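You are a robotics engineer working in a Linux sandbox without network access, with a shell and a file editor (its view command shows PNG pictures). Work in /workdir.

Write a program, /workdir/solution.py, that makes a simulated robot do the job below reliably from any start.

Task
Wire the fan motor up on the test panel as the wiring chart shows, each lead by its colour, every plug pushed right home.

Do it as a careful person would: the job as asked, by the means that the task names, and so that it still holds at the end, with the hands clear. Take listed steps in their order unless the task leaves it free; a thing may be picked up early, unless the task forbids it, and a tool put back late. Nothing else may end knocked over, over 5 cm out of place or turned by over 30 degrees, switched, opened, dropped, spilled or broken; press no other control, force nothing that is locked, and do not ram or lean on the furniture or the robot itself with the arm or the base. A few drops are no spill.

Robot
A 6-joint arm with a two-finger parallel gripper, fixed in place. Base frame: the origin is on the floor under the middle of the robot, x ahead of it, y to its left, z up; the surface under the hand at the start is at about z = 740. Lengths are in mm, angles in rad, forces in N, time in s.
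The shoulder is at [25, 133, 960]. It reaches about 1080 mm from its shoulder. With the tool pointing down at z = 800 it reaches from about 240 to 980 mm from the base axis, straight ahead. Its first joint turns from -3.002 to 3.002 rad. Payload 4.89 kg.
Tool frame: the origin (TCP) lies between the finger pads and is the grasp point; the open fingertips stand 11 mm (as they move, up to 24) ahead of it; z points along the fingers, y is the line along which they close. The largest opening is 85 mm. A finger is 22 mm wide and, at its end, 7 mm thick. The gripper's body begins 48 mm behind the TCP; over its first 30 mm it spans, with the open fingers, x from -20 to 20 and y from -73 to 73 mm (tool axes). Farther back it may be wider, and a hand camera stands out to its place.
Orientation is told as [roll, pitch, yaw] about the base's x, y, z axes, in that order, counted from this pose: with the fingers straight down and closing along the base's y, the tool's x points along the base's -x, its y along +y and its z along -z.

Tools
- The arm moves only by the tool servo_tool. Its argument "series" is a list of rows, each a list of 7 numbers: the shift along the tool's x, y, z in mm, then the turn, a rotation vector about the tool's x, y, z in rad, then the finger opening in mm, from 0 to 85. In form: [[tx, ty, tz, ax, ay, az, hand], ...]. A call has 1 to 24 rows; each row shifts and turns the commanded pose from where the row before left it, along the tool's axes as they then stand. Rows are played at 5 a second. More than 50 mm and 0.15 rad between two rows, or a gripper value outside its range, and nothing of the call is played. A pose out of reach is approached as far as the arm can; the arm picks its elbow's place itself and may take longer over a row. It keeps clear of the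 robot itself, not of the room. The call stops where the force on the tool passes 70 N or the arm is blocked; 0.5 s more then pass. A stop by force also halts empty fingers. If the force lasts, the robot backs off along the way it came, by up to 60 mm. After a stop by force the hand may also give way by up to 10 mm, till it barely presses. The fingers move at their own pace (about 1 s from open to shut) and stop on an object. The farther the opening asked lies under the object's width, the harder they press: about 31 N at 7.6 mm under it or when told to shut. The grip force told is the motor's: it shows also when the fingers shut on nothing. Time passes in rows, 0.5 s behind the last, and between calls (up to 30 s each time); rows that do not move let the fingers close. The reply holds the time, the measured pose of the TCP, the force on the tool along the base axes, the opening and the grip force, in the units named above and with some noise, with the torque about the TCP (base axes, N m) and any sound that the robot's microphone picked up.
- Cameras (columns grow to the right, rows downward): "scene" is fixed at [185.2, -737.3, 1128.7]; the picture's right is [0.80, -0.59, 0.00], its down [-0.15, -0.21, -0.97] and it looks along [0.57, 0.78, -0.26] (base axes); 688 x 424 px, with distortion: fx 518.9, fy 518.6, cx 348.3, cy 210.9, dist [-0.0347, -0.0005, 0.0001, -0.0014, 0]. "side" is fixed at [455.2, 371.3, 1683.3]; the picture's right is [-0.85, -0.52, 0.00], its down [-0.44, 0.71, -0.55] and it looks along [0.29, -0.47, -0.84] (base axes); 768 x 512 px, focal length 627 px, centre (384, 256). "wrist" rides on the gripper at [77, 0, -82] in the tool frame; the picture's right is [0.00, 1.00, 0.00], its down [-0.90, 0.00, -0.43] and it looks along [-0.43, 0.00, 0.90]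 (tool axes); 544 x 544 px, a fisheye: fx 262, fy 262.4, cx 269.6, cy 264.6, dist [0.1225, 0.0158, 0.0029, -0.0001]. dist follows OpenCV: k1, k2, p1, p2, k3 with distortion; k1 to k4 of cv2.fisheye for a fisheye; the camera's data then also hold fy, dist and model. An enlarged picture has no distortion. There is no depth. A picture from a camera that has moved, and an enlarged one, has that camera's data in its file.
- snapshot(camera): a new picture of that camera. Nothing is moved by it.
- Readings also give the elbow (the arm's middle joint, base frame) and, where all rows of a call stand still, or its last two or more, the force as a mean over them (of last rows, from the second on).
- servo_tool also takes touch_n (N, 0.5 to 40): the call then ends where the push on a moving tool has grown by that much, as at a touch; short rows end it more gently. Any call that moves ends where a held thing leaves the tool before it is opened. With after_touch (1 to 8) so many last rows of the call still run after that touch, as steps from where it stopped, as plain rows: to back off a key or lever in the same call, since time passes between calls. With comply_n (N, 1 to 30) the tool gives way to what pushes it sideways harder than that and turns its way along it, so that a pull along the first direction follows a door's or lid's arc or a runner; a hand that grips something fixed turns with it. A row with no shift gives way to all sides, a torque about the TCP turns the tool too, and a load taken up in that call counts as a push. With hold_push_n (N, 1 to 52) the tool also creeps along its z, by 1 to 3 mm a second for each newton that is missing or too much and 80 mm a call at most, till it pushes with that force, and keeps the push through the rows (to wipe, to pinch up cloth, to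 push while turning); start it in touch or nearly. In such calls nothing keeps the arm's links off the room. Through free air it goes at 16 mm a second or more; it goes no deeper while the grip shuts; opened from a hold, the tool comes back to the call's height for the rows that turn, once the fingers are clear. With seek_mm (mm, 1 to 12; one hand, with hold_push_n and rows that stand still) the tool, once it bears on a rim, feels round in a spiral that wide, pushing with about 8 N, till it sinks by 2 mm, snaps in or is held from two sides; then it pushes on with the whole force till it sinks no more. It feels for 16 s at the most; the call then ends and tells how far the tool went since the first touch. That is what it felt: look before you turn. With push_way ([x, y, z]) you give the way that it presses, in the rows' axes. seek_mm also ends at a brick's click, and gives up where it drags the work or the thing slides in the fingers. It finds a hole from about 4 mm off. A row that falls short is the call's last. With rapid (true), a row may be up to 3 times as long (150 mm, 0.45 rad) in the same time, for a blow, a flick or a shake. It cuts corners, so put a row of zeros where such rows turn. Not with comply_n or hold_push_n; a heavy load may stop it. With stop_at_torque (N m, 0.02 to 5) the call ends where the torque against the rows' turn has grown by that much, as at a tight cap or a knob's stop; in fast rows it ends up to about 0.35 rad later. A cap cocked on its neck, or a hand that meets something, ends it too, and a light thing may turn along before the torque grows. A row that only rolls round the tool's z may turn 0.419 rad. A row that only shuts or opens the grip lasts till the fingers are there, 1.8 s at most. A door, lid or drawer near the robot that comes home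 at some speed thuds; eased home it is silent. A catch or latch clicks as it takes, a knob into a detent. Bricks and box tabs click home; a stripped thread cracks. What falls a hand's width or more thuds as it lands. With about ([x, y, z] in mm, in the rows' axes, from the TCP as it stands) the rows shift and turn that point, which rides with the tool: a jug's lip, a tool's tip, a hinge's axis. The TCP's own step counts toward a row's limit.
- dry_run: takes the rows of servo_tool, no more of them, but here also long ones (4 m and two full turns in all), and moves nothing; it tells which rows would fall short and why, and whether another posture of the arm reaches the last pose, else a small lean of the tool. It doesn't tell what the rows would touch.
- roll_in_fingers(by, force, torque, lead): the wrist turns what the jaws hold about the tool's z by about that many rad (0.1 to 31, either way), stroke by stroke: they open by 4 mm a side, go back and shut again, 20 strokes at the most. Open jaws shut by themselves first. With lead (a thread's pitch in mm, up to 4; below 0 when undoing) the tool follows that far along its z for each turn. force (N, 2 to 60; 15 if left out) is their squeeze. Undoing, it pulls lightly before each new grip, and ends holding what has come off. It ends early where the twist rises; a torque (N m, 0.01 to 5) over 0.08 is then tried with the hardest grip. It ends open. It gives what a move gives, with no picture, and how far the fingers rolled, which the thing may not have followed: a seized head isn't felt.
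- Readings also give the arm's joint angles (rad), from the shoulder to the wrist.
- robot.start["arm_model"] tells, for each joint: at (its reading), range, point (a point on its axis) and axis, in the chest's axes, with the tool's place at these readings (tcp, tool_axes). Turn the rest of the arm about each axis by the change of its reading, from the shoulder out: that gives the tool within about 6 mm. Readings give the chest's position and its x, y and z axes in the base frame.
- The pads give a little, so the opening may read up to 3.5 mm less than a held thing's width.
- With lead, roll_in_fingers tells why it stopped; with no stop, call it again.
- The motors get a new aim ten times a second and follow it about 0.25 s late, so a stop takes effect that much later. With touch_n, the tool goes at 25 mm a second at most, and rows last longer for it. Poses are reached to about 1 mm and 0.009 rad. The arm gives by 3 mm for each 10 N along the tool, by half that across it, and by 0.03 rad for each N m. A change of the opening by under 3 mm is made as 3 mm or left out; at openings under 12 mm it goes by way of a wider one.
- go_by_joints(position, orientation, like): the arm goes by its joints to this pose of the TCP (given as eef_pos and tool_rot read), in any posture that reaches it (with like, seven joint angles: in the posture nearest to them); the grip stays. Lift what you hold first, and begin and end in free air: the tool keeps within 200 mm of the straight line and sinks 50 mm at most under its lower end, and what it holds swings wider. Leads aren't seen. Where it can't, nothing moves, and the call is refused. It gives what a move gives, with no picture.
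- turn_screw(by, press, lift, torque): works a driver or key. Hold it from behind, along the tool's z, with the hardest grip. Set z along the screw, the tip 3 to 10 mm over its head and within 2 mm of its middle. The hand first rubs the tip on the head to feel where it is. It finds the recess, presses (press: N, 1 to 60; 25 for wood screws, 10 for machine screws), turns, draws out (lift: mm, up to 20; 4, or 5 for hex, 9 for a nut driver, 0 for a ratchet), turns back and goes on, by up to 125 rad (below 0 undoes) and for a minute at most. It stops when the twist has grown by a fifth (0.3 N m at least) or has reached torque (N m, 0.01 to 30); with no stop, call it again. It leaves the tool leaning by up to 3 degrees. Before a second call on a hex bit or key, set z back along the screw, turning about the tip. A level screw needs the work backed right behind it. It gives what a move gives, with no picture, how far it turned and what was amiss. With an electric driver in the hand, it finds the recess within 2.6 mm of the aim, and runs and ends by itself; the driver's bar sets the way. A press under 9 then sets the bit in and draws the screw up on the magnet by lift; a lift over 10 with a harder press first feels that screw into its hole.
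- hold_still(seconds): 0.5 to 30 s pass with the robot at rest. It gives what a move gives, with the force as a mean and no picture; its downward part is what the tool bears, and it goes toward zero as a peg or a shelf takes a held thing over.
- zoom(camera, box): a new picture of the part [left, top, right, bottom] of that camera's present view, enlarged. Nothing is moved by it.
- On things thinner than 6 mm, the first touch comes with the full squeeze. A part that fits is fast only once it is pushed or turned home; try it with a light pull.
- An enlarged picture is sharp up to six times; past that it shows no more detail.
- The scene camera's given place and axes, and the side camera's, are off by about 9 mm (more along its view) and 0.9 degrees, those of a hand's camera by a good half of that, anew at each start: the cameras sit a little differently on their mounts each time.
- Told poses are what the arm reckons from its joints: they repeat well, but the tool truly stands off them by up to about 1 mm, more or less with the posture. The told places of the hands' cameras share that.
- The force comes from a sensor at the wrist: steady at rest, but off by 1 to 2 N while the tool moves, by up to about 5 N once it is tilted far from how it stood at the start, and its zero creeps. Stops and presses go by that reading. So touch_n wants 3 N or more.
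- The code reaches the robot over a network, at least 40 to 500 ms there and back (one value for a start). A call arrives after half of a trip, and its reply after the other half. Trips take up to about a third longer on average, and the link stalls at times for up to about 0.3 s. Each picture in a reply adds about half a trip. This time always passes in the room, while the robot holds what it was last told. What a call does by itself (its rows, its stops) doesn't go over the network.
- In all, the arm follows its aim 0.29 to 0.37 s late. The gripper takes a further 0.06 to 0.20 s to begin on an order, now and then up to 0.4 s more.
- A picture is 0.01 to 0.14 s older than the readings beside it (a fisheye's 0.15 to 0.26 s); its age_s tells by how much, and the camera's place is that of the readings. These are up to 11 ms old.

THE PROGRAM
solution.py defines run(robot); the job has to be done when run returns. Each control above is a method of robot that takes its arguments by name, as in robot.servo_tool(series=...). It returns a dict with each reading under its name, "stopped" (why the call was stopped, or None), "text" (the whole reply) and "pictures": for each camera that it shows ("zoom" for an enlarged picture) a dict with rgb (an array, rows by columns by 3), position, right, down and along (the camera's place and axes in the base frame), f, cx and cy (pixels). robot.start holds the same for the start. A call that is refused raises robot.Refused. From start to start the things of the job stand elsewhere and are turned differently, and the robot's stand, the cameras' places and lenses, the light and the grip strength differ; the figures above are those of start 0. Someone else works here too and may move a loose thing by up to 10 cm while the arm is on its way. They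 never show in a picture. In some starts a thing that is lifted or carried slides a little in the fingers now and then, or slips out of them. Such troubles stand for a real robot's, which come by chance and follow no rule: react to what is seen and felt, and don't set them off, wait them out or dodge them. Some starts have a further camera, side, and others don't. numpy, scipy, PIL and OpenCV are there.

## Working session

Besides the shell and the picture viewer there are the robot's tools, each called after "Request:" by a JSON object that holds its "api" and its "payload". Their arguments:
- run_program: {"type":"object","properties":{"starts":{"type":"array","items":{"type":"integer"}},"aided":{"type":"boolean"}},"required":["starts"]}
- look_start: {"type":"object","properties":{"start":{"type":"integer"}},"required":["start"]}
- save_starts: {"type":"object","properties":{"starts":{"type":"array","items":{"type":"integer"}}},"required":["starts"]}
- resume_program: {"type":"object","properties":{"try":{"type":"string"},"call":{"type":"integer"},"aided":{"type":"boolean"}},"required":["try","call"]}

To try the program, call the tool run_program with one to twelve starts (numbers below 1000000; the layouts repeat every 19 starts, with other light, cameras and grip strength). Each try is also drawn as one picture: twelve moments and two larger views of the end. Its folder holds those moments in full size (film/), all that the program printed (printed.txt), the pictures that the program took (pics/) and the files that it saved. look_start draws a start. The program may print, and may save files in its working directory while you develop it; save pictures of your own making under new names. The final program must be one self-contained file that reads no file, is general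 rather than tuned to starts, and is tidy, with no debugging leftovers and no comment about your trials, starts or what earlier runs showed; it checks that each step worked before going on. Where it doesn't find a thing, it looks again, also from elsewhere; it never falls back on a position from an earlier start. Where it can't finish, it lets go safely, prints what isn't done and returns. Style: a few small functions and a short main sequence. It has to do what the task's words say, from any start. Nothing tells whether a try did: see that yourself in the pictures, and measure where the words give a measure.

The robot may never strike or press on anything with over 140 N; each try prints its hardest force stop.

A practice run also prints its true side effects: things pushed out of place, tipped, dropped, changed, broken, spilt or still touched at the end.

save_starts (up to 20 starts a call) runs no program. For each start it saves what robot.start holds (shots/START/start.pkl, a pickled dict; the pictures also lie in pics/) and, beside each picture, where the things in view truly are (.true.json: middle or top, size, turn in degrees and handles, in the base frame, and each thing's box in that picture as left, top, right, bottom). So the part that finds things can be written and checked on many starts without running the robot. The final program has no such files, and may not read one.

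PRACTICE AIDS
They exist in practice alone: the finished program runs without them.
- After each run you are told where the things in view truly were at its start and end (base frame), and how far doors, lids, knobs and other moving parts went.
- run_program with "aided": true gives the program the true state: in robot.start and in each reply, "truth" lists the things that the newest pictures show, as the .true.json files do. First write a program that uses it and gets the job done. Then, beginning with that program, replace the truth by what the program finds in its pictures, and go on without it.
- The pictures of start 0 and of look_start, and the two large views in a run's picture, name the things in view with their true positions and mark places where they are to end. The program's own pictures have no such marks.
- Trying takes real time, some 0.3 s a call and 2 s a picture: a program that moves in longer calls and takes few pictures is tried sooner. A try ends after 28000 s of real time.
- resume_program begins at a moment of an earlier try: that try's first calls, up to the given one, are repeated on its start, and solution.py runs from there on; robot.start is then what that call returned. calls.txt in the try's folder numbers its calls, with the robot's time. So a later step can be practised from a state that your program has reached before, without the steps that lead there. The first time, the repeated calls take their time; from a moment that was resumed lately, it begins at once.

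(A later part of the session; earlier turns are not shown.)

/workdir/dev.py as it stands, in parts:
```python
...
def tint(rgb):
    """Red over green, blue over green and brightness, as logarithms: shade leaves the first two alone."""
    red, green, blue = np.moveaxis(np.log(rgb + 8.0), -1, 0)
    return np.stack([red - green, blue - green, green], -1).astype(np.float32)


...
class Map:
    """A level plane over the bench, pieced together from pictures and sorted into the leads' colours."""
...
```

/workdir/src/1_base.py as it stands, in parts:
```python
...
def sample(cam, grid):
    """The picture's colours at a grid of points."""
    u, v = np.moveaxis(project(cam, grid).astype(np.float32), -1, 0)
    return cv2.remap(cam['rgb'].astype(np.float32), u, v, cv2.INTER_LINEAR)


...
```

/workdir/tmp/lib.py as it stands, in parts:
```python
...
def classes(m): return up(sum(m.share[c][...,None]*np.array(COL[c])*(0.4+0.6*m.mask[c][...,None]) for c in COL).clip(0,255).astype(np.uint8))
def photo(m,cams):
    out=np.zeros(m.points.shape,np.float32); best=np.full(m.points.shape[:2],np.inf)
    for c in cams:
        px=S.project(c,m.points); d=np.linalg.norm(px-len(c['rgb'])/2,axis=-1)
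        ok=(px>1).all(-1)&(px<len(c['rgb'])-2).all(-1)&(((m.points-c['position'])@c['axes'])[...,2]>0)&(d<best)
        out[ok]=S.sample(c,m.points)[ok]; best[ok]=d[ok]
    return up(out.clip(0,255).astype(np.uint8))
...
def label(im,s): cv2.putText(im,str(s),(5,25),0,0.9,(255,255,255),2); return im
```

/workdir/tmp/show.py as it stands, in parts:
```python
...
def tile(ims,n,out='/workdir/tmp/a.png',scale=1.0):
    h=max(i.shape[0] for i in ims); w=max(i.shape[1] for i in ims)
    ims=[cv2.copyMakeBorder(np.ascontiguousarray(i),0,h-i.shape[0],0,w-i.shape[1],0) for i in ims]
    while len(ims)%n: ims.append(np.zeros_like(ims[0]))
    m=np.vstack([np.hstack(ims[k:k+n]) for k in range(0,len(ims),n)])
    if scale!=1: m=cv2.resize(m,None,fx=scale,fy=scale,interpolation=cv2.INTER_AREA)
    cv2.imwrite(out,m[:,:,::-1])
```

Request:
{"api": "run_program", "payload": {"starts": [30,21,24,36], "aided": true}}

```text
start 30: the program ran to its end; ended at 1206 s after 671 calls; force stops 0; side effects: none; picture: runs/013_start30/film.png
truly, at the start (base frame, mm): red test lead middle [547.0, 65.0, 744.0]; red plug middle [628.0, 164.0, 747.0], turned -69.0 degrees; red plug middle [671.0, 56.0, 747.0], turned -65.0 degrees; yellow test lead middle [577.0, -304.0, 743.0]; yellow plug middle [684.0, -237.0, 747.0], turned -85.0 degrees; yellow plug middle [693.0, -352.0, 747.0], turned -85.0 degrees; blue test lead middle [573.0, 174.0, 745.0]; blue plug middle [668.0, 275.0, 747.0], turned -68.0 degrees; blue plug middle [685.0, 161.0, 747.0], turned -61.0 degrees; black test lead middle [583.0, 57.0, 745.0]; black plug middle [701.0, 104.0, 747.0], turned -94.0 degrees; black plug middle [688.0, -9.0, 747.0], turned -95.0 degrees
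truly, at the end (base frame, mm): red test lead middle [639.0, 137.0, 756.0]; red plug middle [749.0, 195.0, 776.0], turned -90.0 degrees; red plug middle [749.0, 76.0, 776.0], turned -90.0 degrees; yellow test lead middle [643.0, -55.0, 761.0]; yellow plug middle [749.0, -135.0, 776.0], turned 90.0 degrees; yellow plug middle [749.0, 30.0, 776.0], turned 90.0 degrees; blue test lead middle [642.0, -97.0, 758.0]; blue plug middle [749.0, -16.0, 776.0], turned -90.0 degrees; blue plug middle [749.0, -181.0, 776.0], turned -90.0 degrees; black test lead middle [651.0, 28.0, 759.0]; black plug middle [750.0, 145.0, 776.0], turned -90.0 degrees; black plug middle [749.0, -89.0, 776.0], turned -90.0 degrees; wiring chart middle [917.0, 160.0, 873.0], turned -89.0 degrees

start 21: the program ran to its end; ended at 1018 s after 478 calls; force stops 0; side effects: none; picture: runs/013_start21/film.png
truly, at the start (base frame, mm): red test lead middle [704.0, 229.0, 743.0]; red plug middle [816.0, 288.0, 747.0], turned -90.0 degrees; red plug middle [816.0, 172.0, 747.0], turned -90.0 degrees; yellow test lead middle [669.0, -90.0, 744.0]; yellow plug middle [794.0, -109.0, 747.0], turned -126.0 degrees; yellow plug middle [726.0, -202.0, 747.0], turned -126.0 degrees; blue test lead middle [572.0, 260.0, 743.0]; blue plug middle [662.0, 348.0, 747.0], turned -73.0 degrees; blue plug middle [696.0, 237.0, 747.0], turned -74.0 degrees; black test lead middle [643.0, 6.0, 743.0]; black plug middle [751.0, 76.0, 747.0], turned -84.0 degrees; black plug middle [757.0, -41.0, 747.0], turned -80.0 degrees
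truly, at the end (base frame, mm): red test lead middle [739.0, 234.0, 757.0]; red plug middle [850.0, 295.0, 776.0], turned -90.0 degrees; red plug middle [849.0, 176.0, 776.0], turned -90.0 degrees; yellow test lead middle [742.0, 48.0, 758.0]; yellow plug middle [849.0, 130.0, 776.0], turned -90.0 degrees; yellow plug middle [849.0, -35.0, 776.0], turned -90.0 degrees; blue test lead middle [742.0, 3.0, 759.0]; blue plug middle [849.0, 84.0, 776.0], turned -90.0 degrees; blue plug middle [849.0, -81.0, 776.0], turned -90.0 degrees; black test lead middle [751.0, 128.0, 759.0]; black plug middle [849.0, 245.0, 776.0], turned -89.0 degrees; black plug middle [849.0, 11.0, 776.0], turned -90.0 degrees; wiring chart middle [1013.0, 274.0, 873.0], turned -90.0 degrees

start 24: the program ran to its end; ended at 859 s after 443 calls; force stops 0; side effects: none; picture: runs/013_start24/film.png
truly, at the start (base frame, mm): red test lead middle [606.0, 203.0, 744.0]; red plug middle [735.0, 247.0, 747.0], turned -91.0 degrees; red plug middle [702.0, 142.0, 747.0], turned -90.0 degrees; yellow test lead middle [571.0, -101.0, 743.0]; yellow plug middle [694.0, -72.0, 747.0], turned -104.0 degrees; yellow plug middle [666.0, -185.0, 747.0], turned -104.0 degrees; blue test lead middle [738.0, 517.0, 743.0]; blue plug middle [864.0, 531.0, 747.0], turned -111.0 degrees; blue plug middle [822.0, 423.0, 747.0], turned -111.0 degrees; black test lead middle [627.0, 182.0, 743.0]; black plug middle [755.0, 195.0, 747.0], turned -111.0 degrees; black plug middle [704.0, 81.0, 747.0], turned -113.0 degrees
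truly, at the end (base frame, mm): red test lead middle [689.0, 235.0, 757.0]; red plug middle [799.0, 295.0, 776.0], turned -90.0 degrees; red plug middle [799.0, 176.0, 776.0], turned -90.0 degrees; yellow test lead middle [692.0, 49.0, 757.0]; yellow plug middle [799.0, 130.0, 776.0], turned -90.0 degrees; yellow plug middle [799.0, -35.0, 776.0], turned -90.0 degrees; blue test lead middle [692.0, 1.0, 759.0]; blue plug middle [799.0, 84.0, 776.0], turned -90.0 degrees; blue plug middle [799.0, -81.0, 776.0], turned -90.0 degrees; black test lead middle [701.0, 129.0, 759.0]; black plug middle [799.0, 245.0, 776.0], turned -90.0 degrees; black plug middle [799.0, 11.0, 776.0], turned -90.0 degrees; wiring chart middle [969.0, 275.0, 873.0], turned -91.0 degrees

start 36: the program ran to its end; ended at 847 s after 459 calls; force stops 0; side effects: none; picture: runs/013_start36/film.png
truly, at the start (base frame, mm): red test lead middle [670.0, -104.0, 743.0]; red plug middle [747.0, -2.0, 747.0], turned -66.0 degrees; red plug middle [795.0, -107.0, 747.0], turned -64.0 degrees; yellow test lead middle [674.0, -392.0, 743.0]; yellow plug middle [730.0, -281.0, 747.0], turned -53.0 degrees; yellow plug middle [801.0, -374.0, 747.0], turned -53.0 degrees; blue test lead middle [738.0, 281.0, 743.0]; blue plug middle [842.0, 353.0, 747.0], turned -83.0 degrees; blue plug middle [857.0, 237.0, 747.0], turned -83.0 degrees; black test lead middle [693.0, -104.0, 744.0]; black plug middle [814.0, -62.0, 747.0], turned -100.0 degrees; black plug middle [793.0, -189.0, 747.0], turned -103.0 degrees
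truly, at the end (base frame, mm): red test lead middle [739.0, 87.0, 757.0]; red plug middle [849.0, 145.0, 776.0], turned -90.0 degrees; red plug middle [849.0, 26.0, 776.0], turned -90.0 degrees; yellow test lead middle [743.0, -96.0, 758.0]; yellow plug middle [849.0, -20.0, 776.0], turned -90.0 degrees; yellow plug middle [849.0, -185.0, 776.0], turned -90.0 degrees; blue test lead middle [742.0, -149.0, 759.0]; blue plug middle [849.0, -66.0, 776.0], turned -90.0 degrees; blue plug middle [849.0, -231.0, 776.0], turned -90.0 degrees; black test lead middle [753.0, -18.0, 760.0]; black plug middle [849.0, 95.0, 776.0], turned -90.0 degrees; black plug middle [849.0, -139.0, 776.0], turned -90.0 degrees; wiring chart middle [1016.0, 108.0, 873.0], turned -89.0 degrees
```

```bash
cd /workdir; cat > tmp/brief.sh <<'EOF'
#!/bin/bash
for r in "$@"; do echo "--- $r"; grep -E 'adjust|== |move |end to|enter|seek|pressed|landed| gap |out of reach|!  ?[a-z]|False$' $r/notes.txt | grep -v 'the force on the tool changed' | sed -E 's/\[\(array.*\] (True|False)$/\1/; s/\(array\(//g' | cut -c1-130; done
EOF
chmod +x tmp/brief.sh; tmp/brief.sh runs/013_start30 runs/013_start21
```

```text
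--- runs/013_start30
  21    23 adjust [0.8 0.8 1.4] [-7.3  8.6 -2.1] [757.4 194.8 775.3] -0.38 49 0.19
  25    28 == red 0 [0, 1]
  33    32 move red to [-305.  126.    0.] bend -1.0
  47    92 == red 1 [0, 1]
  55    97 move black to [-201. -227.    0.] bend 1.0
  69   153 == red 2 [0, 1]
  77   157 move blue to [-344. -366.    0.] bend 1.0
  91   220 == red 3 [0, 1]
  99   224 move red to [-201.  -60.    0.] bend 1.0
 113   288 == red 4 [0, 1]
 134   323   enter 4.65 [-2.9 -1.7 -0.1]
 143   334      ! snap 
 144   336     pressed True 3.55 [-8.6 -0.6  0.4]
 145   337   landed [16.4 -0.2  0. ]
 150   343   gap red 0.0 -0.5 0.0 1.86 [[-8.4,  0.2, 36.7]), 0.0, 91)]
 150   343 == red 5 [1]
 172   377   enter 4.81 [-3.1 -1.3  0.6]
 181   387      ! snap 
 182   390     pressed True 3.49 [-9.1 -0.8 -1. ]
 183   391   landed [16.4 -0.1  0.4]
 188   396   gap red -119.0 -0.5 0.0 1.88 [[  -8.3, -118.8,   36.7]), 0.0, 89)]
 188   396 == black 0 [0, 1]
 209   430   enter 5.02 [-3.1 -0.1  1.3]
 218   440      ! snap 
 219   443     pressed True 3.08 [-9.9 -0.8  0.1]
 220   444   landed [16.8  0.1  0.3]
 225   450   gap black -284.0 -2.0 0.0 1.69 [[  -7.3, -283.8,   36.7]), 0.0, 90)]
 225   450 == black 1 [0]
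 246   487   enter 4.82 [-3.9  0.9  1.1]
 255   497      ! snap 
 256   500     pressed True 3.68 [-10.8   0.   -0.8]
 257   501   landed [16.1 -0.2  0.3]
 262   507   gap black -50.0 -1.0 0.0 1.75 [[ -7.3, -49.8,  36.7]), 0.0, 90)]
 262   507 == yellow 0 [0, 1]
 270   510 move blue to [-322.  -57.    0.] bend 1.0
 281   541      !  stopped in row 3: the held thing left the tool; the commanded pose is now the measured one
 282   547 == yellow 1 [0, 1]
 290   551 move blue to [-322.  -57.    0.] bend 1.0
 290   551 == yellow 2 [0, 1]
 298   555 move yellow to [-242. -332.    0.] bend -1.0
 309   588 == yellow 3 [0, 1]
 317   592 move yellow to [-245. -327.    0.] bend 1.0
 330   654 == yellow 4 [0, 1]
 341   664 == yellow 5 [0, 1]
 349   667 move yellow to [-243. -331.    0.] bend -1.0
 360   699 == yellow 6 [0, 1]
 371   707   truth False
 371   707 == yellow 7 [0, 1]
 379   710 move yellow to [-237. -332.    0.] bend 1.0
 393   777 == yellow 8 [0, 1]
 415   820   enter 5.1 [-0.7  0.1  1.1]
 425   831      ! snap 
 426   834     pressed True 1.8 [-8.5 -0.1 -0.3]
 427   835   landed [18.  -0.  -0.1]
 432   840   gap yellow -330.0 -1.0 0.5 1.69 [[  -8.2, -329.8,   36.7]), 180.0, 90)]
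 432   840 == yellow 9 [0]
 453   884   enter 3.7 [-7.  -0.3  2.1]
 464   898     pressed False 15.6 [-32.4  -2.1   3. ]
 465   899   landed [ 3.8 -0.1 -0.1]
 470   904   gap yellow -165.0 9.5 2.5 0.93 [[ -23.3, -156.8,    7.7]), 204.0, 90)]
 470   904 == yellow 10 [0]
 478   908 move end yellow
 487   925   end to [-299.  -289.5    0. ] 85.0
 491   941 == yellow 11 [0]
 512   985   enter 5.92 [-2.3  2.1  1.3]
 522   996      ! snap 
 523   999     pressed True 1.08 [-7.6 -1.1 -0.5]
 524  1000   landed [18.8  0.   0.1]
 529  1005   gap yellow -165.0 -0.5 0.0 1.76 [[  -8.3, -164.8,   36.7]), 180.0, 90)]
 529  1005 == blue 0 [0, 1]
 537  1009 move blue to [-307. -294.    0.] bend 1.0
 537  1009 == blue 1 [0, 1]
 545  1012 move blue to [-307. -294.    0.] bend 1.0
 545  1012 == blue 2 [0, 1]
 566  1058   enter 5.26 [-1.2 -1.1  1.2]
 577  1071      ! snap 
 578  1073     pressed True 1.34 [-11.5   0.8   0.8]
 579  1074   landed [18.4  0.3  0.5]
 584  1080   gap blue -211.0 -1.0 0.0 1.87 [[  -8.3, -210.8,   36.7]), 0.0, 90)]
 584  1080 == blue 3 [1]
 592  1083 move end blue
 601  1100   end to [-303. -251.    0.] 80.0
 605  1109 == blue 4 [1]
 627  1154   enter 4.97 [-2.4  1.4  0.3]
 637  1166      ! snap 
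 638  1168     pressed True 1.63 [-9.9  0.3  0.6]
 639  1169   landed [18.2 -0.1  0.6]
 644  1175   gap blue -376.0 -1.0 0.0 1.85 [[  -8.2, -375.8,   36.7]), 0.0, 90)]
 644  1175 == final check
 647  1179   gap red 0.0 -0.5 0.0 1.88 [[-8.4,  0.2, 36.7]), 0.0, 91)]
 650  1183   gap red -119.0 -1.0 0.0 1.87 [[  -8.3, -118.8,   36.7]), 0.0, 90)]
 653  1186   gap black -50.0 -1.0 0.0 1.79 [[ -7.3, -49.8,  36.7]), 0.0, 90)]
 656  1190   gap black -284.0 -1.0 0.0 1.76 [[  -8.3, -283.8,   36.7]), 0.0, 90)]
 659  1192   gap yellow -165.0 -1.0 0.5 1.73 [[  -8.3, -164.8,   36.7]), 180.0, 90)]
 662  1195   gap yellow -330.0 -1.0 0.5 1.67 [[  -8.2, -329.8,   36.7]), 180.0, 90)]
 665  1197   gap blue -211.0 -1.0 0.0 1.85 [[  -8.3, -210.8,   36.7]), 0.0, 90)]
 668  1201   gap blue -376.0 -1.0 0.0 1.82 [[  -8.2, -375.8,   36.7]), 0.0, 90)]
--- runs/013_start21
  21    31 adjust [1.1 0.9 5. ] [-14.2   4.7   8.5] [859.8 296.1 776.1] 0.92 51 0.18
  25    37 == red 0 [0, 1]
  33    42 move blue to [-344.   74.    0.] bend -1.0
  47   105 == red 1 [0, 1]
  68   146   enter 1.68 [-0.5 -0.7  1.1]
  71   147      !  stopped in row 4: it sank and bears again, or is held from two sides; the commanded pose i
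  71   153   seek 12.05 [18.5 -0.9  1.1] 13.9
  77   160      ! snap 
  78   164     pressed True 2.95 [-12.3   0.5  -1.1]
  79   165   landed [16.8 -0.7  0.3]
  84   172   gap red -119.0 -1.0 0.0 1.87 [[ -10.9, -120.1,   35.9]), 0.0, 89)]
  84   172 == red 2 [0]
 105   213   enter 5.53 [-3.1 -1.1  1.9]
 115   227      ! snap 
 116   230     pressed True 2.97 [-12.4   0.3  -0.9]
 117   232   landed [16.8 -0.9  0.4]
 122   238   gap red 0.0 -1.5 0.0 1.88 [[-9.8, -1.1, 35.9]), 0.0, 90)]
 122   238 == black 0 [0, 1]
 130   244 move yellow to [-201. -441.    0.] bend 1.0
 133   252   cable 45 [-240.7 -343.7 -134.3] [-244.7 -345.7 -126.6] 0.72 False
 136   255   cable 42 [-230.1 -333.2 -139.1] [-230.7 -333.2 -144.4] 0.8 False
 139   258   cable 50 [-251.8 -365.5  -96.1] [-252.5 -361.5 -104.1] 0.73 False
 153   318 == black 1 [0, 1]
 161   324 move yellow to [-201. -456.    0.] bend -1.0
 176   388 == black 2 [0, 1]
 197   432   enter 0.08 [-1.6  0.1 -1. ]
 200   433      !  stopped in row 4: it sank and bears again, or is held from two sides; the commanded pose i
 200   441   seek 9.25 [15.6 -0.7  3.9] 13.7
 214   462      ! snap 
 214   463     pressed True 2.55 [-17.   -0.3  -1.3]
 215   465   landed [17.1 -0.8  1.5]
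 220   471   gap black -284.0 -1.5 0.0 1.73 [[ -11. , -285.1,   35.9]), 0.0, 89)]
 220   471 == black 3 [0]
 241   517   enter 2.39 [-0.8 -0.5 -0.5]
 244   518      !  stopped in row 4: it sank and bears again, or is held from two sides; the commanded pose i
 244   523   seek 11.54 [17.9 -1.1  1.2] 13.9
 250   531      ! snap 
 251   534     pressed True 3.26 [-12.7   0.3   0.6]
 252   536   landed [16.6 -0.8  0.3]
 257   542   gap black -50.0 -1.0 -0.5 1.76 [[-10.8, -51.1,  35.9]), 1.0, 89)]
 257   542 == yellow 0 [0, 1]
 265   547 move yellow to [-286. -248.    0.] bend 1.0
 279   612 == yellow 1 [0, 1]
 300   657   enter 4.89 [-2.5 -0.5  2.1]
 310   672      ! snap 
 311   675     pressed True 2.31 [-9.9 -0.2  0.4]
 312   676   landed [17.5 -0.8  0.7]
 317   683   gap yellow -330.0 -1.0 0.5 1.73 [[ -11.1, -331.1,   35.9]), 0.0, 89)]
 317   683 == yellow 2 [0]
 339   731   enter 4.91 [-4.  -2.4 -0.8]
 348   744      ! snap 
 349   747     pressed True 3.29 [-8.6 -0.2 -0.3]
 350   749   landed [16.6 -0.9  0.2]
 355   755   gap yellow -165.0 -1.0 0.0 1.78 [[ -10.9, -166.1,   35.9]), 0.0, 90)]
 355   755 == blue 0 [0, 1]
 363   760 move blue to [-308. -294.    0.] bend 1.0
 377   835 == blue 1 [0, 1]
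 398   881   enter 1.85 [-0.7  0.5  0.9]
 401   883      !  stopped in row 4: it sank and bears again, or is held from two sides; the commanded pose i
 401   887   seek 11.92 [18.3 -0.5  1.4] 13.9
 407   895      ! snap 
 408   898     pressed True 3.28 [-13.4  -0.8   0. ]
 409   900   landed [16.4 -0.9  0.4]
 414   907   gap blue -211.0 -1.0 0.0 1.86 [[ -11. , -212.1,   35.9]), 0.0, 89)]
 414   907 == blue 2 [1]
 436   956   enter 4.42 [-5.3 -1.3  0.9]
 444   967      ! snap 
 445   970     pressed True 4.88 [-8.7 -0.4  0.2]
 446   972   landed [15.  -0.6  0.5]
 451   978   gap blue -376.0 -1.0 0.0 1.84 [[ -11.1, -377.1,   35.9]), 0.0, 90)]
 451   978 == final check
 454   984   gap red 0.0 -1.0 0.0 1.89 [[-9.8, -1.1, 35.9]), 0.0, 90)]
 457   988   gap red -119.0 -1.0 0.0 1.86 [[ -10.9, -120.1,   35.9]), 0.0, 90)]
 460   992   gap black -50.0 -1.5 -0.5 1.77 [[-10.8, -51.1,  35.9]), 1.0, 90)]
 463   996   gap black -284.0 -1.5 0.0 1.77 [[ -11. , -285.1,   35.9]), 0.0, 90)]
 466  1000   gap yellow -165.0 -1.5 0.0 1.78 [[ -10.9, -166.1,   35.9]), 0.0, 90)]
 469  1004   gap yellow -330.0 -1.5 0.5 1.72 [[ -11.1, -331.1,   35.9]), 0.0, 90)]
 472  1008   gap blue -211.0 -1.0 0.0 1.85 [[ -11. , -212.1,   35.9]), 0.0, 90)]
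 475  1012   gap blue -376.0 -1.0 0.5 1.84 [[ -11.1, -377.1,   35.9]), 0.0, 90)]
```

```bash
cd /workdir; awk '$1>=262 && $1<=395' runs/013_start30/notes.txt | cut -c1-210; awk '$1>=440 && $1<=470' runs/013_start30/notes.txt | cut -c1-170;  awk '$1>=529 && $1<=560' runs/013_start30/notes.txt | cut -c1-210; python3 -m tmp.sv p 013_start30:270,290,298,317,338,349,368,379,401,440,537,592
```

```text
 262   507   gap black -50.0 -1.0 0.0 1.75 [(array([ -7.3, -49.8,  36.7]), 0.0, 90)]
 262   507 == yellow 0 [0, 1]
 270   510   plugs yellow [(array([ -70.3, -546.4,    3.9]), 1.19), (array([ -79.3, -431.1,    3.6]), 1.19)]
 270   510   stretch 387.79 0
 270   510   cross {'yellow': (94, []), 'blue': (88, [])}
 270   510 move blue to [-322.  -57.    0.] bend 1.0
 270   510   cable spots 88 44 [44, 43, 45, 42, 46, 41, 47, 40, 48, 39, 49, 38]
 273   516   cable 44 [-452.  -361.5  -91.4] [-453.3 -359.5  -99.2] 0.77 True
 277   524      !  stopped in row 7: the force on the tool changed by as much as was asked; the commanded pos
 277   526   down 0.61 [-0.3  0.1  0.9] [-0.4 -0.2  3.6]
 279   529   shut 2.8 43.7 1.71 [-0.1  0.2  0.8]
 281   541      !  stopped in row 3: the held thing left the tool; the commanded pose is now the measured one
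 282   547 == yellow 1 [0, 1]
 290   551   plugs yellow [(array([ -79.2, -430.8,    3.6]), 1.17), (array([ -70.4, -546.1,    3.6]), 1.17)]
 290   551   stretch 387.52 0
 290   551   cross {'yellow': (94, []), 'blue': (18, [])}
 290   551 move blue to [-322.  -57.    0.] bend 1.0
 290   551   cable spots 18 9 []
 290   551 == yellow 2 [0, 1]
 298   555   plugs yellow [(array([ -79.3, -430.8,    3.6]), 1.22), (array([ -70.3, -546.4,    3.9]), 1.21)]
 298   555   stretch 387.79 0
 298   555   cross {'yellow': (94, []), 'blue': (60, [])}
 298   555 move yellow to [-242. -332.    0.] bend -1.0
 298   555   cable spots 94 47 [47, 46, 45, 44, 43, 51, 42, 52, 41, 53, 40, 54]
 301   561   cable 45 [-247.8 -508.6  106.4] [-247.8 -508.6   99.6] 0.66 True
 305   570      !  stopped in row 7: the force on the tool changed by as much as was asked; the commanded pos
 305   573   down 0.38 [-0.5 -0.2  0.8] [ 0.1 -0.3  3.4]
 307   575   shut 2.8 43.4 1.86 [-0.1  0.4  0.6]
 309   588 == yellow 3 [0, 1]
 317   592   plugs yellow [(array([-247.1, -442.2,   -8.8]), 1.17)]
 317   592   cross {'yellow': (71, []), 'blue': (19, [])}
 317   592 move yellow to [-245. -327.    0.] bend 1.0
 317   592   cable spots 71 35 [35, 34, 36, 33, 37, 32, 38, 31, 39, 30, 40, 29]
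 320   598   cable 35 [-383.  -458.3 -129.7] [-382.4 -458.3 -131.4] 0.56 True
 324   606      !  stopped in row 7: the force on the tool changed by as much as was asked; the commanded pos
 324   608   down 0.51 [-0.   0.5  0.7] [-0.1  0.2  3.5]
 326   610   shut 2.8 44.2 1.51 [0.1 0.3 0.5]
 330   654 == yellow 4 [0, 1]
 338   659   plugs yellow [(array([-148.5, -348. ,   30. ]), 1.2), (array([-253.6, -255.3,   18.8]), 1.0)]
 338   659   stretch 235.63 0
 341   664   plugs yellow [(array([-254.1, -254.8,   18.8]), 0.96)]
 341   664   truth [(array([-236.3, -251.9,    7.7]), 16.0, 90), (array([-143.2, -346.9,    7.7]), 32.0, 90)] []
 341   664 == yellow 5 [0, 1]
 349   667   plugs yellow [(array([-241.2, -252.6,   15.1]), 1.24), (array([-148.3, -347.4,   31.2]), 1.18)]
 349   667   stretch 235.05 0
 349   667   cross {'yellow': (88, []), 'blue': (19, [])}
 349   667 move yellow to [-243. -331.    0.] bend -1.0
 349   667   cable spots 88 44 [44, 43, 45, 42, 46, 41, 47, 40, 48, 39, 49, 38]
 352   672   cable 45 [-336.7 -380.1  131. ] [-338.7 -380.1  125.7] 0.66 True
 356   681      !  stopped in row 7: the force on the tool changed by as much as was asked; the commanded pos
 356   683   down 0.56 [0.1 0.5 1.6] [-0.  -0.3  3.6]
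 358   685   shut 2.8 43.7 1.68 [-0.3  0.4  0.8]
 360   699 == yellow 6 [0, 1]
 368   702   plugs yellow [(array([-407. , -314.4,  -28.8]), 1.16), (array([-330.4, -386.6,    3.6]), 1.04)]
 368   702   stretch 397.83 0
 371   707   plugs yellow [(array([-406.8, -314.4,  -28.8]), 1.16)]
 371   707   truth [(array([-402.2, -317. ,    7.7]), -29.0, 90), (array([-324.2, -387.9,    7.7]), 4.0, 90)] False
 371   707 == yellow 7 [0, 1]
 379   710   plugs yellow [(array([-406.3, -314.5,  -28.8]), 1.23), (array([-342.6, -386. ,    6.4]), 1.0)]
 379   710   stretch 407.66 0
 379   710   cross {'yellow': (37, []), 'blue': (19, [])}
 379   710 move yellow to [-237. -332.    0.] bend 1.0
 379   710   cable spots 37 18 [18, 17, 19, 16, 20, 15, 21, 14, 22, 13, 23, 12]
 382   715   cable 17 [-406.  -391.4 -171.4] [-405.4 -392.8 -171.2] 0.56 True
 386   723      !  stopped in row 7: the force on the tool changed by as much as was asked; the commanded pos
 386   725   down 0.51 [-0.   0.2  1.8] [-0.4  0.2  3.5]
 388   728   shut 2.8 44.0 1.51 [0.1 0.5 0.8]
 393   777 == yellow 8 [0, 1]
 440   844   plugs yellow [(array([-326.9, -255.9,  126.4]), 1.29)]
 443   848   plugs yellow [(array([-327.9, -254.8,  126.4]), 1.29)]
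 443   848   truth [(array([  -8.2, -329.8,   36.7]), 180.0, 90), (array([-328.3, -252.9,    7.7]), -54.0, 91)] True
 447   858      !  stopped in row 7: the force on the tool changed by as much as was asked; the commanded pos
 447   861   down 0.51 [0.1 0.3 1.5] [ 0.4 -0.2  3.5]
 449   863   shut 14.0 43.6 1.56 [0.2 0.3 1.7]
 452   881   front [ 0.1 -0.2 -0.4] [ 0.   0.7 -0. ]
 453   881      !  stopped in row 11: the force on the tool changed by as much as was asked; the commanded po
 453   884   enter 3.7 [-7.  -0.3  2.1]
 454   885     press 16.3 [-0.2 -0.4  0.4] [-165.1   55.6] 13.1
 455   886     press 16.2 [-4.8 -1.   1.4] [-165.    55.7] 13.1
 456   888     press 16.1 [-11.7  -0.7   2.9] [-165.    55.8] 13.1
 457   889     press 16.1 [-13.4   0.2   1.7] [-165.1   55.9] 13.1
 458   890     press 16.0 [-17.4  -0.5   2.5] [-165.   56.] 13.1
 459   891     press 15.9 [-21.7  -1.4   3.5] [-164.9   56.1] 13.1
 460   893     press 15.8 [-24.5  -0.5   4. ] [-165.    56.2] 13.1
 461   894     press 15.7 [-25.5   0.6   0.5] [-165.1   56.4] 13.1
 462   895     press 15.7 [-28.9  -1.    4. ] [-164.9   56.3] 13.1
 463   896     press 15.6 [-29.2  -0.6  -0.4] [-165.    56.6] 13.1
 464   898     press 15.6 [-32.4  -2.1   3. ] [-164.8   56.5] 13.1
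 464   898     pressed False 15.6 [-32.4  -2.1   3. ]
 465   899   landed [ 3.8 -0.1 -0.1]
 470   904   gap yellow -165.0 9.5 2.5 0.93 [(array([ -23.3, -156.8,    7.7]), 204.0, 90)]
 470   904 == yellow 10 [0]
 529  1005   gap yellow -165.0 -0.5 0.0 1.76 [(array([  -8.3, -164.8,   36.7]), 180.0, 90)]
 529  1005 == blue 0 [0, 1]
 537  1009   plugs blue [(array([-389. , -295. ,  -56.4]), 1.48), (array([-390. , -224.3, -102.4]), 1.43)]
 537  1009   stretch 397.97 0
 537  1009   cross {'blue': (18, [])}
 537  1009 move blue to [-307. -294.    0.] bend 1.0
 537  1009   cable spots 18 9 []
 537  1009 == blue 1 [0, 1]
 545  1012   plugs blue [(array([-389. , -294.4,  -56.4]), 1.51), (array([-389.6, -223.5, -101.2]), 1.5)]
 545  1012   stretch 397.84 0
 545  1012   cross {'blue': (18, [])}
 545  1012 move blue to [-307. -294.    0.] bend 1.0
 545  1012   cable spots 18 9 []
 545  1012 == blue 2 [0, 1]
 553  1017   plugs blue [(array([-388.7, -295. ,  -55.1]), 1.32), (array([-390.3, -224.6, -102.4]), 1.26)]
 553  1017   stretch 397.68 0
 556  1022   plugs blue [(array([-390.1, -223.7, -101.2]), 1.55), (array([-399. , -280.1,  -56.4]), 0.8)]
 556  1022   truth [(array([-389.3, -228. ,    7.7]), 258.0, 90), (array([-385.3, -298. ,    7.7]), -56.0, 90)] True
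 560  1031      !  stopped in row 7: the force on the tool changed by as much as was asked; the commanded pos
 560  1033   down 0.49 [ 0.4 -0.1  0.1] [0.  0.2 3.4]
```

View /workdir/tmp/a.png

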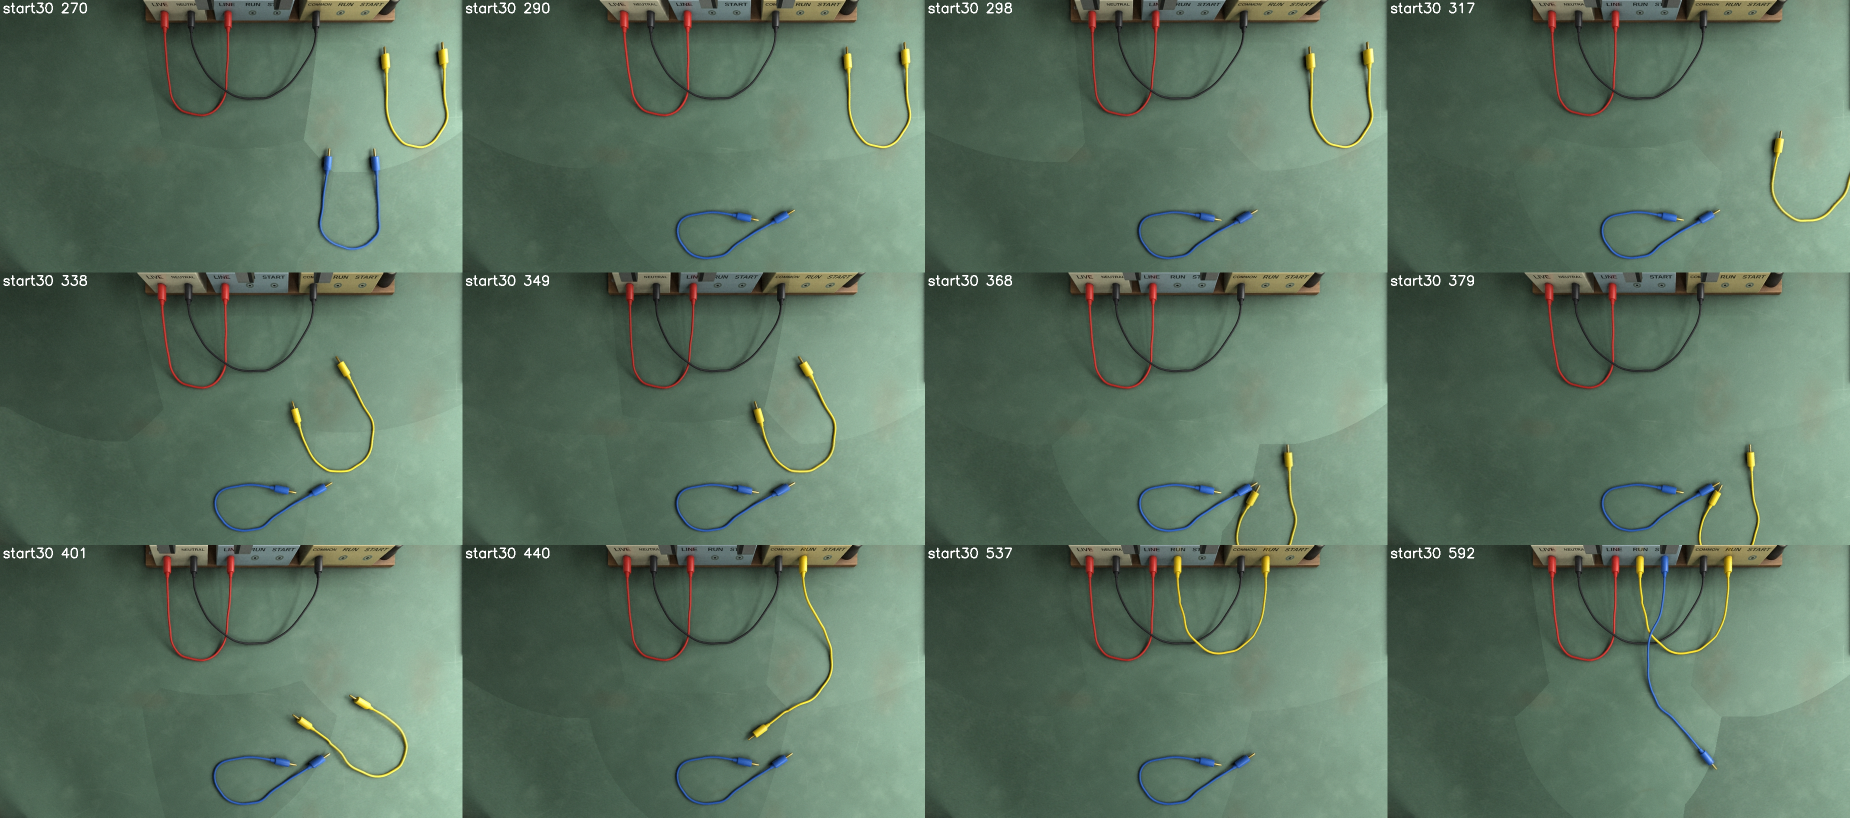

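```bash
cd /workdir; tmp/brief.sh runs/013_start24 runs/013_start36 | grep -v gap; python3 - <<'EOF'
from tmp.lib import *
ims=[]
for run,n in (('013_start30',341),('013_start30',371),('013_start30',443),('013_start30',404)):
    l=min(log(run,'close'),key=lambda l:abs(l['n']-n)); t=l['target']; m=S.Map([l['c']],t-65,t+65,0.5,t[2])
    ims+=[photo(m,[l['c']]),classes(m)]
    if n==341:
        tt=S.tint(S.sample(l['c'],m.points)); tt-=np.median(tt,(0,1))
        i=int((-240-m.low[0])/0.5)
        for j in range(110,165,3): print(j,S.sample(l['c'],m.points)[i,j],round(float(np.hypot(*tt[i,j,:2])),2),round(float(np.degrees(np.arctan2(tt[i,j,1],tt[i,j,0])))),round(float(m.share['yellow'][i,j]),2))
tile(ims,4,scale=1.6)
EOF
```

```text
--- runs/013_start24
  21    27 adjust [-5.6  0.1  0.4] [ 4.5  2.  -4. ] [810.1 294.1 776.6] -1.67 47 0.11
  25    32 == red 0 [0, 1]
  33    36 move red to [-201.   31.    0.] bend 1.0
  47    97 == red 1 [0, 1]
  55   102 move black to [-201. -227.    0.] bend 1.0
  69   163 == red 2 [0, 1]
  91   204   enter 3.25 [0.5 0.5 0.5]
  94   206      !  stopped in row 4: it sank and bears again, or is held from two sides; the commanded pose i
  94   210   seek 11.35 [17.9  0.6  1.3] 14.0
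 101   219      ! snap 
 102   222     pressed True 3.75 [-13.3  -1.    1.7]
 103   223   landed [16.   0.6  0.2]
 108   229 == red 3 [0]
 130   270   enter 4.42 [-3.9  1.2  0.9]
 139   281      ! snap 
 140   284     pressed True 3.78 [-10.   -0.4   0.2]
 141   286   landed [16.   0.8  0.2]
 146   292 == black 0 [0, 1]
 168   331   enter 5.07 [-3.1  0.6  1.6]
 177   343      ! snap 
 178   346     pressed True 3.23 [-9.1 -0.  -0.5]
 179   347   landed [16.6  0.8  0.7]
 184   353 == black 1 [0]
 205   394   enter 4.38 [-4.2  2.4  2.3]
 214   406      ! snap 
 215   409     pressed True 4.32 [-10.4   0.5   1.2]
 216   410   landed [15.5  1.   0.5]
 221   416 == yellow 0 [0, 1]
 229   420 move yellow to [-287. -248.    0.] bend 1.0
 243   480 == yellow 1 [0, 1]
 264   522   enter 5.39 [-3.2  0.9  1.8]
 273   534      ! snap 
 274   537     pressed True 3.01 [-8.7 -0.1  0.4]
 275   538   landed [16.9  0.7  0.6]
 280   544 == yellow 2 [1]
 302   587   enter 5.38 [-3.1  1.8  0.5]
 312   601      ! snap 
 313   604     pressed True 2.22 [-9.5 -1.1 -0.8]
 314   605   landed [17.5  0.7  0.2]
 319   611 == blue 0 [0, 1]
 327   616 move blue to [-311. -294.    0.] bend 1.0
 341   695 == blue 1 [0, 1]
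 362   738   enter 1.53 [-1.   0.8  1. ]
 365   740      !  stopped in row 4: it sank and bears again, or is held from two sides; the commanded pose i
 365   744   seek 12.02 [18.5  0.9  1.8] 14.0
 373   755      ! snap 
 374   758     pressed True 2.58 [-18.2  -0.3   0.2]
 375   759   landed [17.1  0.8  0.5]
 380   765 == blue 2 [0]
 401   808   enter 5.31 [-4.7  2.1  1.3]
 409   818      ! snap 
 410   821     pressed True 3.99 [-10.2   0.5   1.9]
 411   822   landed [15.9  0.6  0.6]
 416   828 == final check
--- runs/013_start36
  21    25 adjust [5.  2.  3.6] [-7.6  2.4 -1.1] [859.  146.  775.8] -0.78 51 0.14
  25    30 == red 0 [0, 1]
  33    34 move black to [-344.   58.    0.] bend 1.0
  46   102 == red 1 [0, 1]
  68   144   enter 1.5 [-0.4 -0.6  0.7]
  71   145      !  stopped in row 4: it sank and bears again, or is held from two sides; the commanded pose i
  71   149   seek 12.29 [18.7 -0.6  1.4] 14.0
  78   157      ! snap 
  79   160     pressed True 2.11 [-16.   -0.7   1.3]
  80   161   landed [17.6 -1.2  0.9]
  85   167 == red 2 [1]
 107   207   enter 4.36 [-5.  -2.5  1.1]
 116   218      ! snap 
 117   220     pressed True 4.44 [-10.4   0.4  -0.7]
 118   222   landed [15.3 -1.7  0.4]
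 123   227 == black 0 [0, 1]
 131   231 move black to [-201. -202.    0.] bend -1.0
 142   261      !  stopped in row 15: the held thing left the tool; the commanded pose is now the measured on
 144   288 == black 1 [0, 1]
 165   324   enter 0.61 [-0.5  0.1 -0.2]
 168   325      !  stopped in row 4: it sank and bears again, or is held from two sides; the commanded pose i
 168   331   seek 5.57 [12.1 -1.4  2.9] 14.0
 191   361      ! snap 
 192   364     pressed True -2.07 [-13.7   0.8  -1.8]
 193   365   landed [21.8 -1.4 -1.6]
 198   370 == black 2 [0]
 220   412   enter 3.67 [-2.  -1.5  0.2]
 231   426      ! snap 
 232   429     pressed True 4.43 [-16.8  -0.2   0.4]
 233   430   landed [15.3 -1.3 -0.2]
 238   436 == yellow 0 [0, 1]
 246   440 move yellow to [-282. -248.    0.] bend 1.0
 257   475      ! thud stopped in row 12: the held thing left the tool; the commanded pose is now the measured on
 258   493 == yellow 1 [0, 1]
 279   533   enter 4.91 [-2.4 -2.4  0.6]
 289   546      ! snap 
 290   548     pressed True 2.69 [-8.5  0.3 -1.8]
 291   550   landed [17.1 -1.1  0.9]
 296   555 == yellow 2 [1]
 318   594   enter 4.27 [-4.3 -1.7  2.8]
 327   605      ! snap 
 328   608     pressed True 4.33 [-8.6  0.3  0.4]
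 329   609   landed [15.5 -1.4  0.5]
 334   615 == blue 0 [0, 1]
 342   619 move blue to [-309. -294.    0.] bend 1.0
 355   687 == blue 1 [0, 1]
 376   728   enter 5.43 [-3.6 -0.9  1.1]
 385   739      ! snap 
 386   742     pressed True 2.97 [-8.8 -1.2 -0.5]
 387   743   landed [16.8 -1.2  0.8]
 392   749 == blue 2 [0]
 414   791   enter 4.69 [-2.4 -2.6  1.9]
 425   805      ! snap 
 426   807     pressed True 1.95 [-7.8  0.6 -0.6]
 427   809   landed [17.9 -1.5  0.3]
 432   815 == final check
110 [105.  127.2 104.5] 0.04 -36 0.0
113 [100.4 125.8 100.3] 0.05 -87 0.0
116 [104.6 125.9 101.3] 0.06 -48 0.0
119 [103.6 123.   98.6] 0.07 -41 0.0
122 [255.  255.   91.8] 0.84 -75 1.0
125 [254.2 254.6  90.8] 0.84 -76 0.92
128 [255.  254.5 142.6] 0.45 -62 0.07
131 [254.1 253.3 144.3] 0.44 -60 0.03
134 [254.5 247.6  80.1] 0.94 -75 0.56
137 [255.  228.2  41.2] 1.44 -77 1.0
140 [238.2 203.2  28.3] 1.64 -77 1.0
143 [205.2 171.   24.6] 1.59 -76 1.0
146 [164.7 139.7  21.9] 1.48 -76 1.0
149 [127.4 109.2  20.2] 1.31 -74 0.92
152 [31.9 40.1 29.7] 0.09 -72 0.0
155 [42.  54.2 42.2] 0.05 -97 0.0
158 [47.3 58.9 48.1] 0.03 -36 0.0
161 [52.3 68.6 54.9] 0.04 -125 0.0
164 [65.3 80.6 67.5] 0.02 2 0.0
```

View /workdir/tmp/a.png

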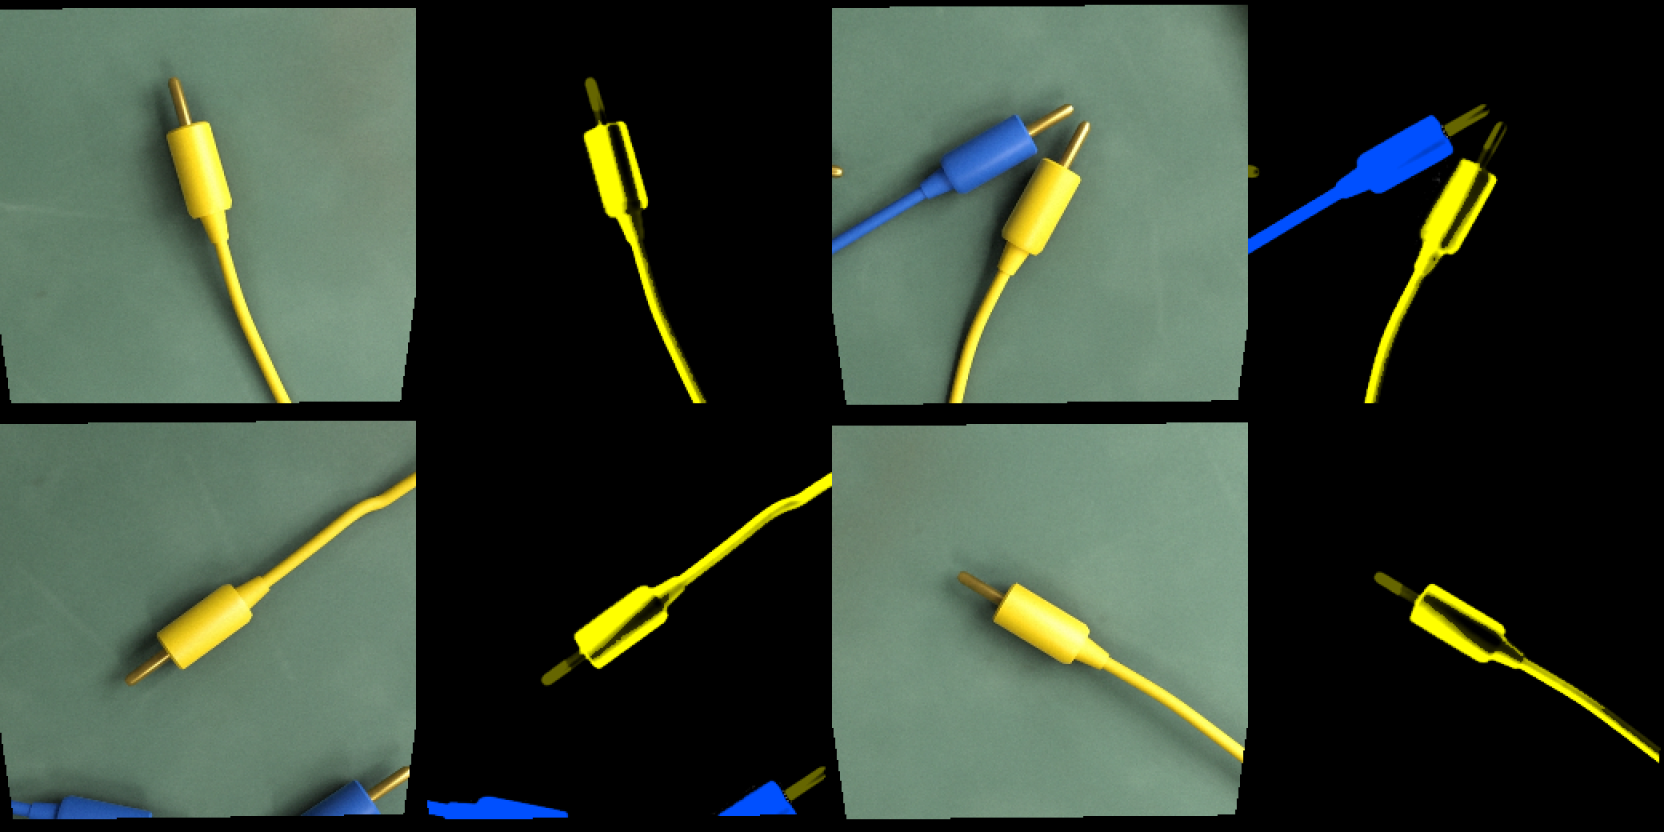

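```bash
cd /workdir; awk '$1>=131 && $1<=198' runs/013_start36/notes.txt | cut -c1-170; python3 - <<'EOF'
from tmp.lib import *
ims=[]
for run in ('013_start36','013_start21'):
    for l in log(run,'miss'): ims.append(label(cv2.resize(l['c']['rgb'],(400,400)),f"{run[4:]} {l['n']}"))
tile(ims,3)
EOF
```

```text
 131   231   plugs black [(array([-231. ,   46. ,   37.6]), 1.54), (array([-398. ,  145.3,   62.4]), 1.45)]
 131   231   stretch 585.41 1
 131   231   cross {'black': (90, []), 'yellow': (52, []), 'blue': (92, [])}
 131   231 move black to [-201. -202.    0.] bend -1.0
 131   231   cable spots 90 45 [45, 44, 46, 43, 47, 42, 48, 41, 49, 40, 50, 39]
 134   237   cable 45 [-404.7  -35.   150. ] [-404.7  -34.3  150.9] 0.8 True
 138   245      !  stopped in row 7: the force on the tool changed by as much as was asked; the commanded pos
 138   247   down 0.24 [ 0.2 -0.3  1.2] [ 0.  -0.1  3.3]
 140   250   shut 3.2 30.0 1.34 [ 0.5 -0.3  0.2]
 142   261      !  stopped in row 15: the held thing left the tool; the commanded pose is now the measured on
 144   288 == black 1 [0, 1]
 152   292   plugs black [(array([ -59.8, -235.7,    7.6]), 1.43), (array([ -95.3, -221.7,  -53.7]), 1.24)]
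 152   292   stretch 113.85 1
 155   298   plugs black [(array([ -61.8, -235.9,    7.6]), 1.52), (array([ -97.1, -221.1,  -54.9]), 1.25)]
 155   298   truth [(array([ -93.8, -226.1,    7.2]), -54.0, 90), (array([ -57.8, -237. ,    8.2]), 7.0, 82)] True
 159   306      !  stopped in row 7: the force on the tool changed by as much as was asked; the commanded pos
 159   308   down 0.17 [ 0.2 -0.1  1.5] [ 0.5 -0.3  3.1]
 161   311   shut 14.0 30.5 1.17 [ 0.1 -0.4  0.3]
 164   321   front [ 0.2  0.  -0.1] [-0.2 -0.3 -0.2]
 165   321      !  stopped in row 8: the force on the tool changed by as much as was asked; the commanded pos
 165   324   enter 0.61 [-0.5  0.1 -0.2]
 168   325      !  stopped in row 4: it sank and bears again, or is held from two sides; the commanded pose i
 168   331   seek 5.57 [12.1 -1.4  2.9] 14.0
 169   332     press 14.53 [-1.1 -0.  -0.3] [-285.4   57.8] 14.0
 170   334     press 14.53 [-5.4 -0.1  0.9] [-285.4   57.9] 14.0
 171   335     press 14.43 [-9.2 -0.4  1.7] [-285.4   58.1] 14.0
 172   336     press 14.03 [-12.8  -0.5   2.7] [-285.3   58.1] 14.0
 173   338     press 13.73 [-17.6  -0.3   3.8] [-285.2   58.2] 14.0
 174   339     press 13.53 [-20.1   0.8   2.7] [-285.3   58.3] 14.0
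 175   341     press 13.33 [-25.4   1.1   5.3] [-285.4   58.3] 14.0
 176   342     press 13.03 [-23.2   0.6  -0.1] [-285.4   58.6] 14.0
 177   343     press 12.93 [-26.5  -0.4   3.2] [-285.3   58.5] 14.0
 178   345     press 12.63 [-28.    0.5   0.6] [-285.3   58.6] 14.0
 179   346     press 12.33 [-27.8   0.7   1.4] [-285.5   58.1] 14.0
 180   347     press 11.93 [-27.5   0.5  -1.4] [-285.5   58.1] 14.0
 181   349     press 10.43 [-28.1   0.6   0. ] [-285.5   57. ] 14.0
 182   350     press 10.13 [-26.9   0.4  -3.4] [-285.5   57.1] 14.0
 183   352     press 9.23 [-28.    0.7  -0.2] [-285.4   57. ] 14.0
 184   353     press 8.83 [-27.5   0.5  -1.9] [-285.4   56.9] 14.0
 185   354     press 7.53 [-27.7   0.2  -1.1] [-285.1   56.1] 14.0
 186   356     press 7.23 [-27.5   0.   -4. ] [-285.1   56.2] 14.0
 187   357     press 5.93 [-26.9   0.3  -1.1] [-285.3   55.6] 14.0
 188   358     press 5.43 [-27.1   0.4  -2.6] [-285.4   55.3] 14.0
 189   360     press 3.63 [-23.4   0.6  -1.1] [-285.6   55.3] 13.7
 190   361     press 3.43 [-24.3   0.6  -2.4] [-285.6   55.3] 13.7
 191   361      ! snap 
 191   362     press -1.97 [-14.7   0.4  -1.4] [-285.4   54.6] 13.7
 192   364     pressed True -2.07 [-13.7   0.8  -1.8]
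 193   365   landed [21.8 -1.4 -1.6]
 198   370   gap black -284.0 -1.5 0.0 1.76 [(array([  -9.8, -285. ,   36.2]), 0.0, 89)]
 198   370 == black 2 [0]
```

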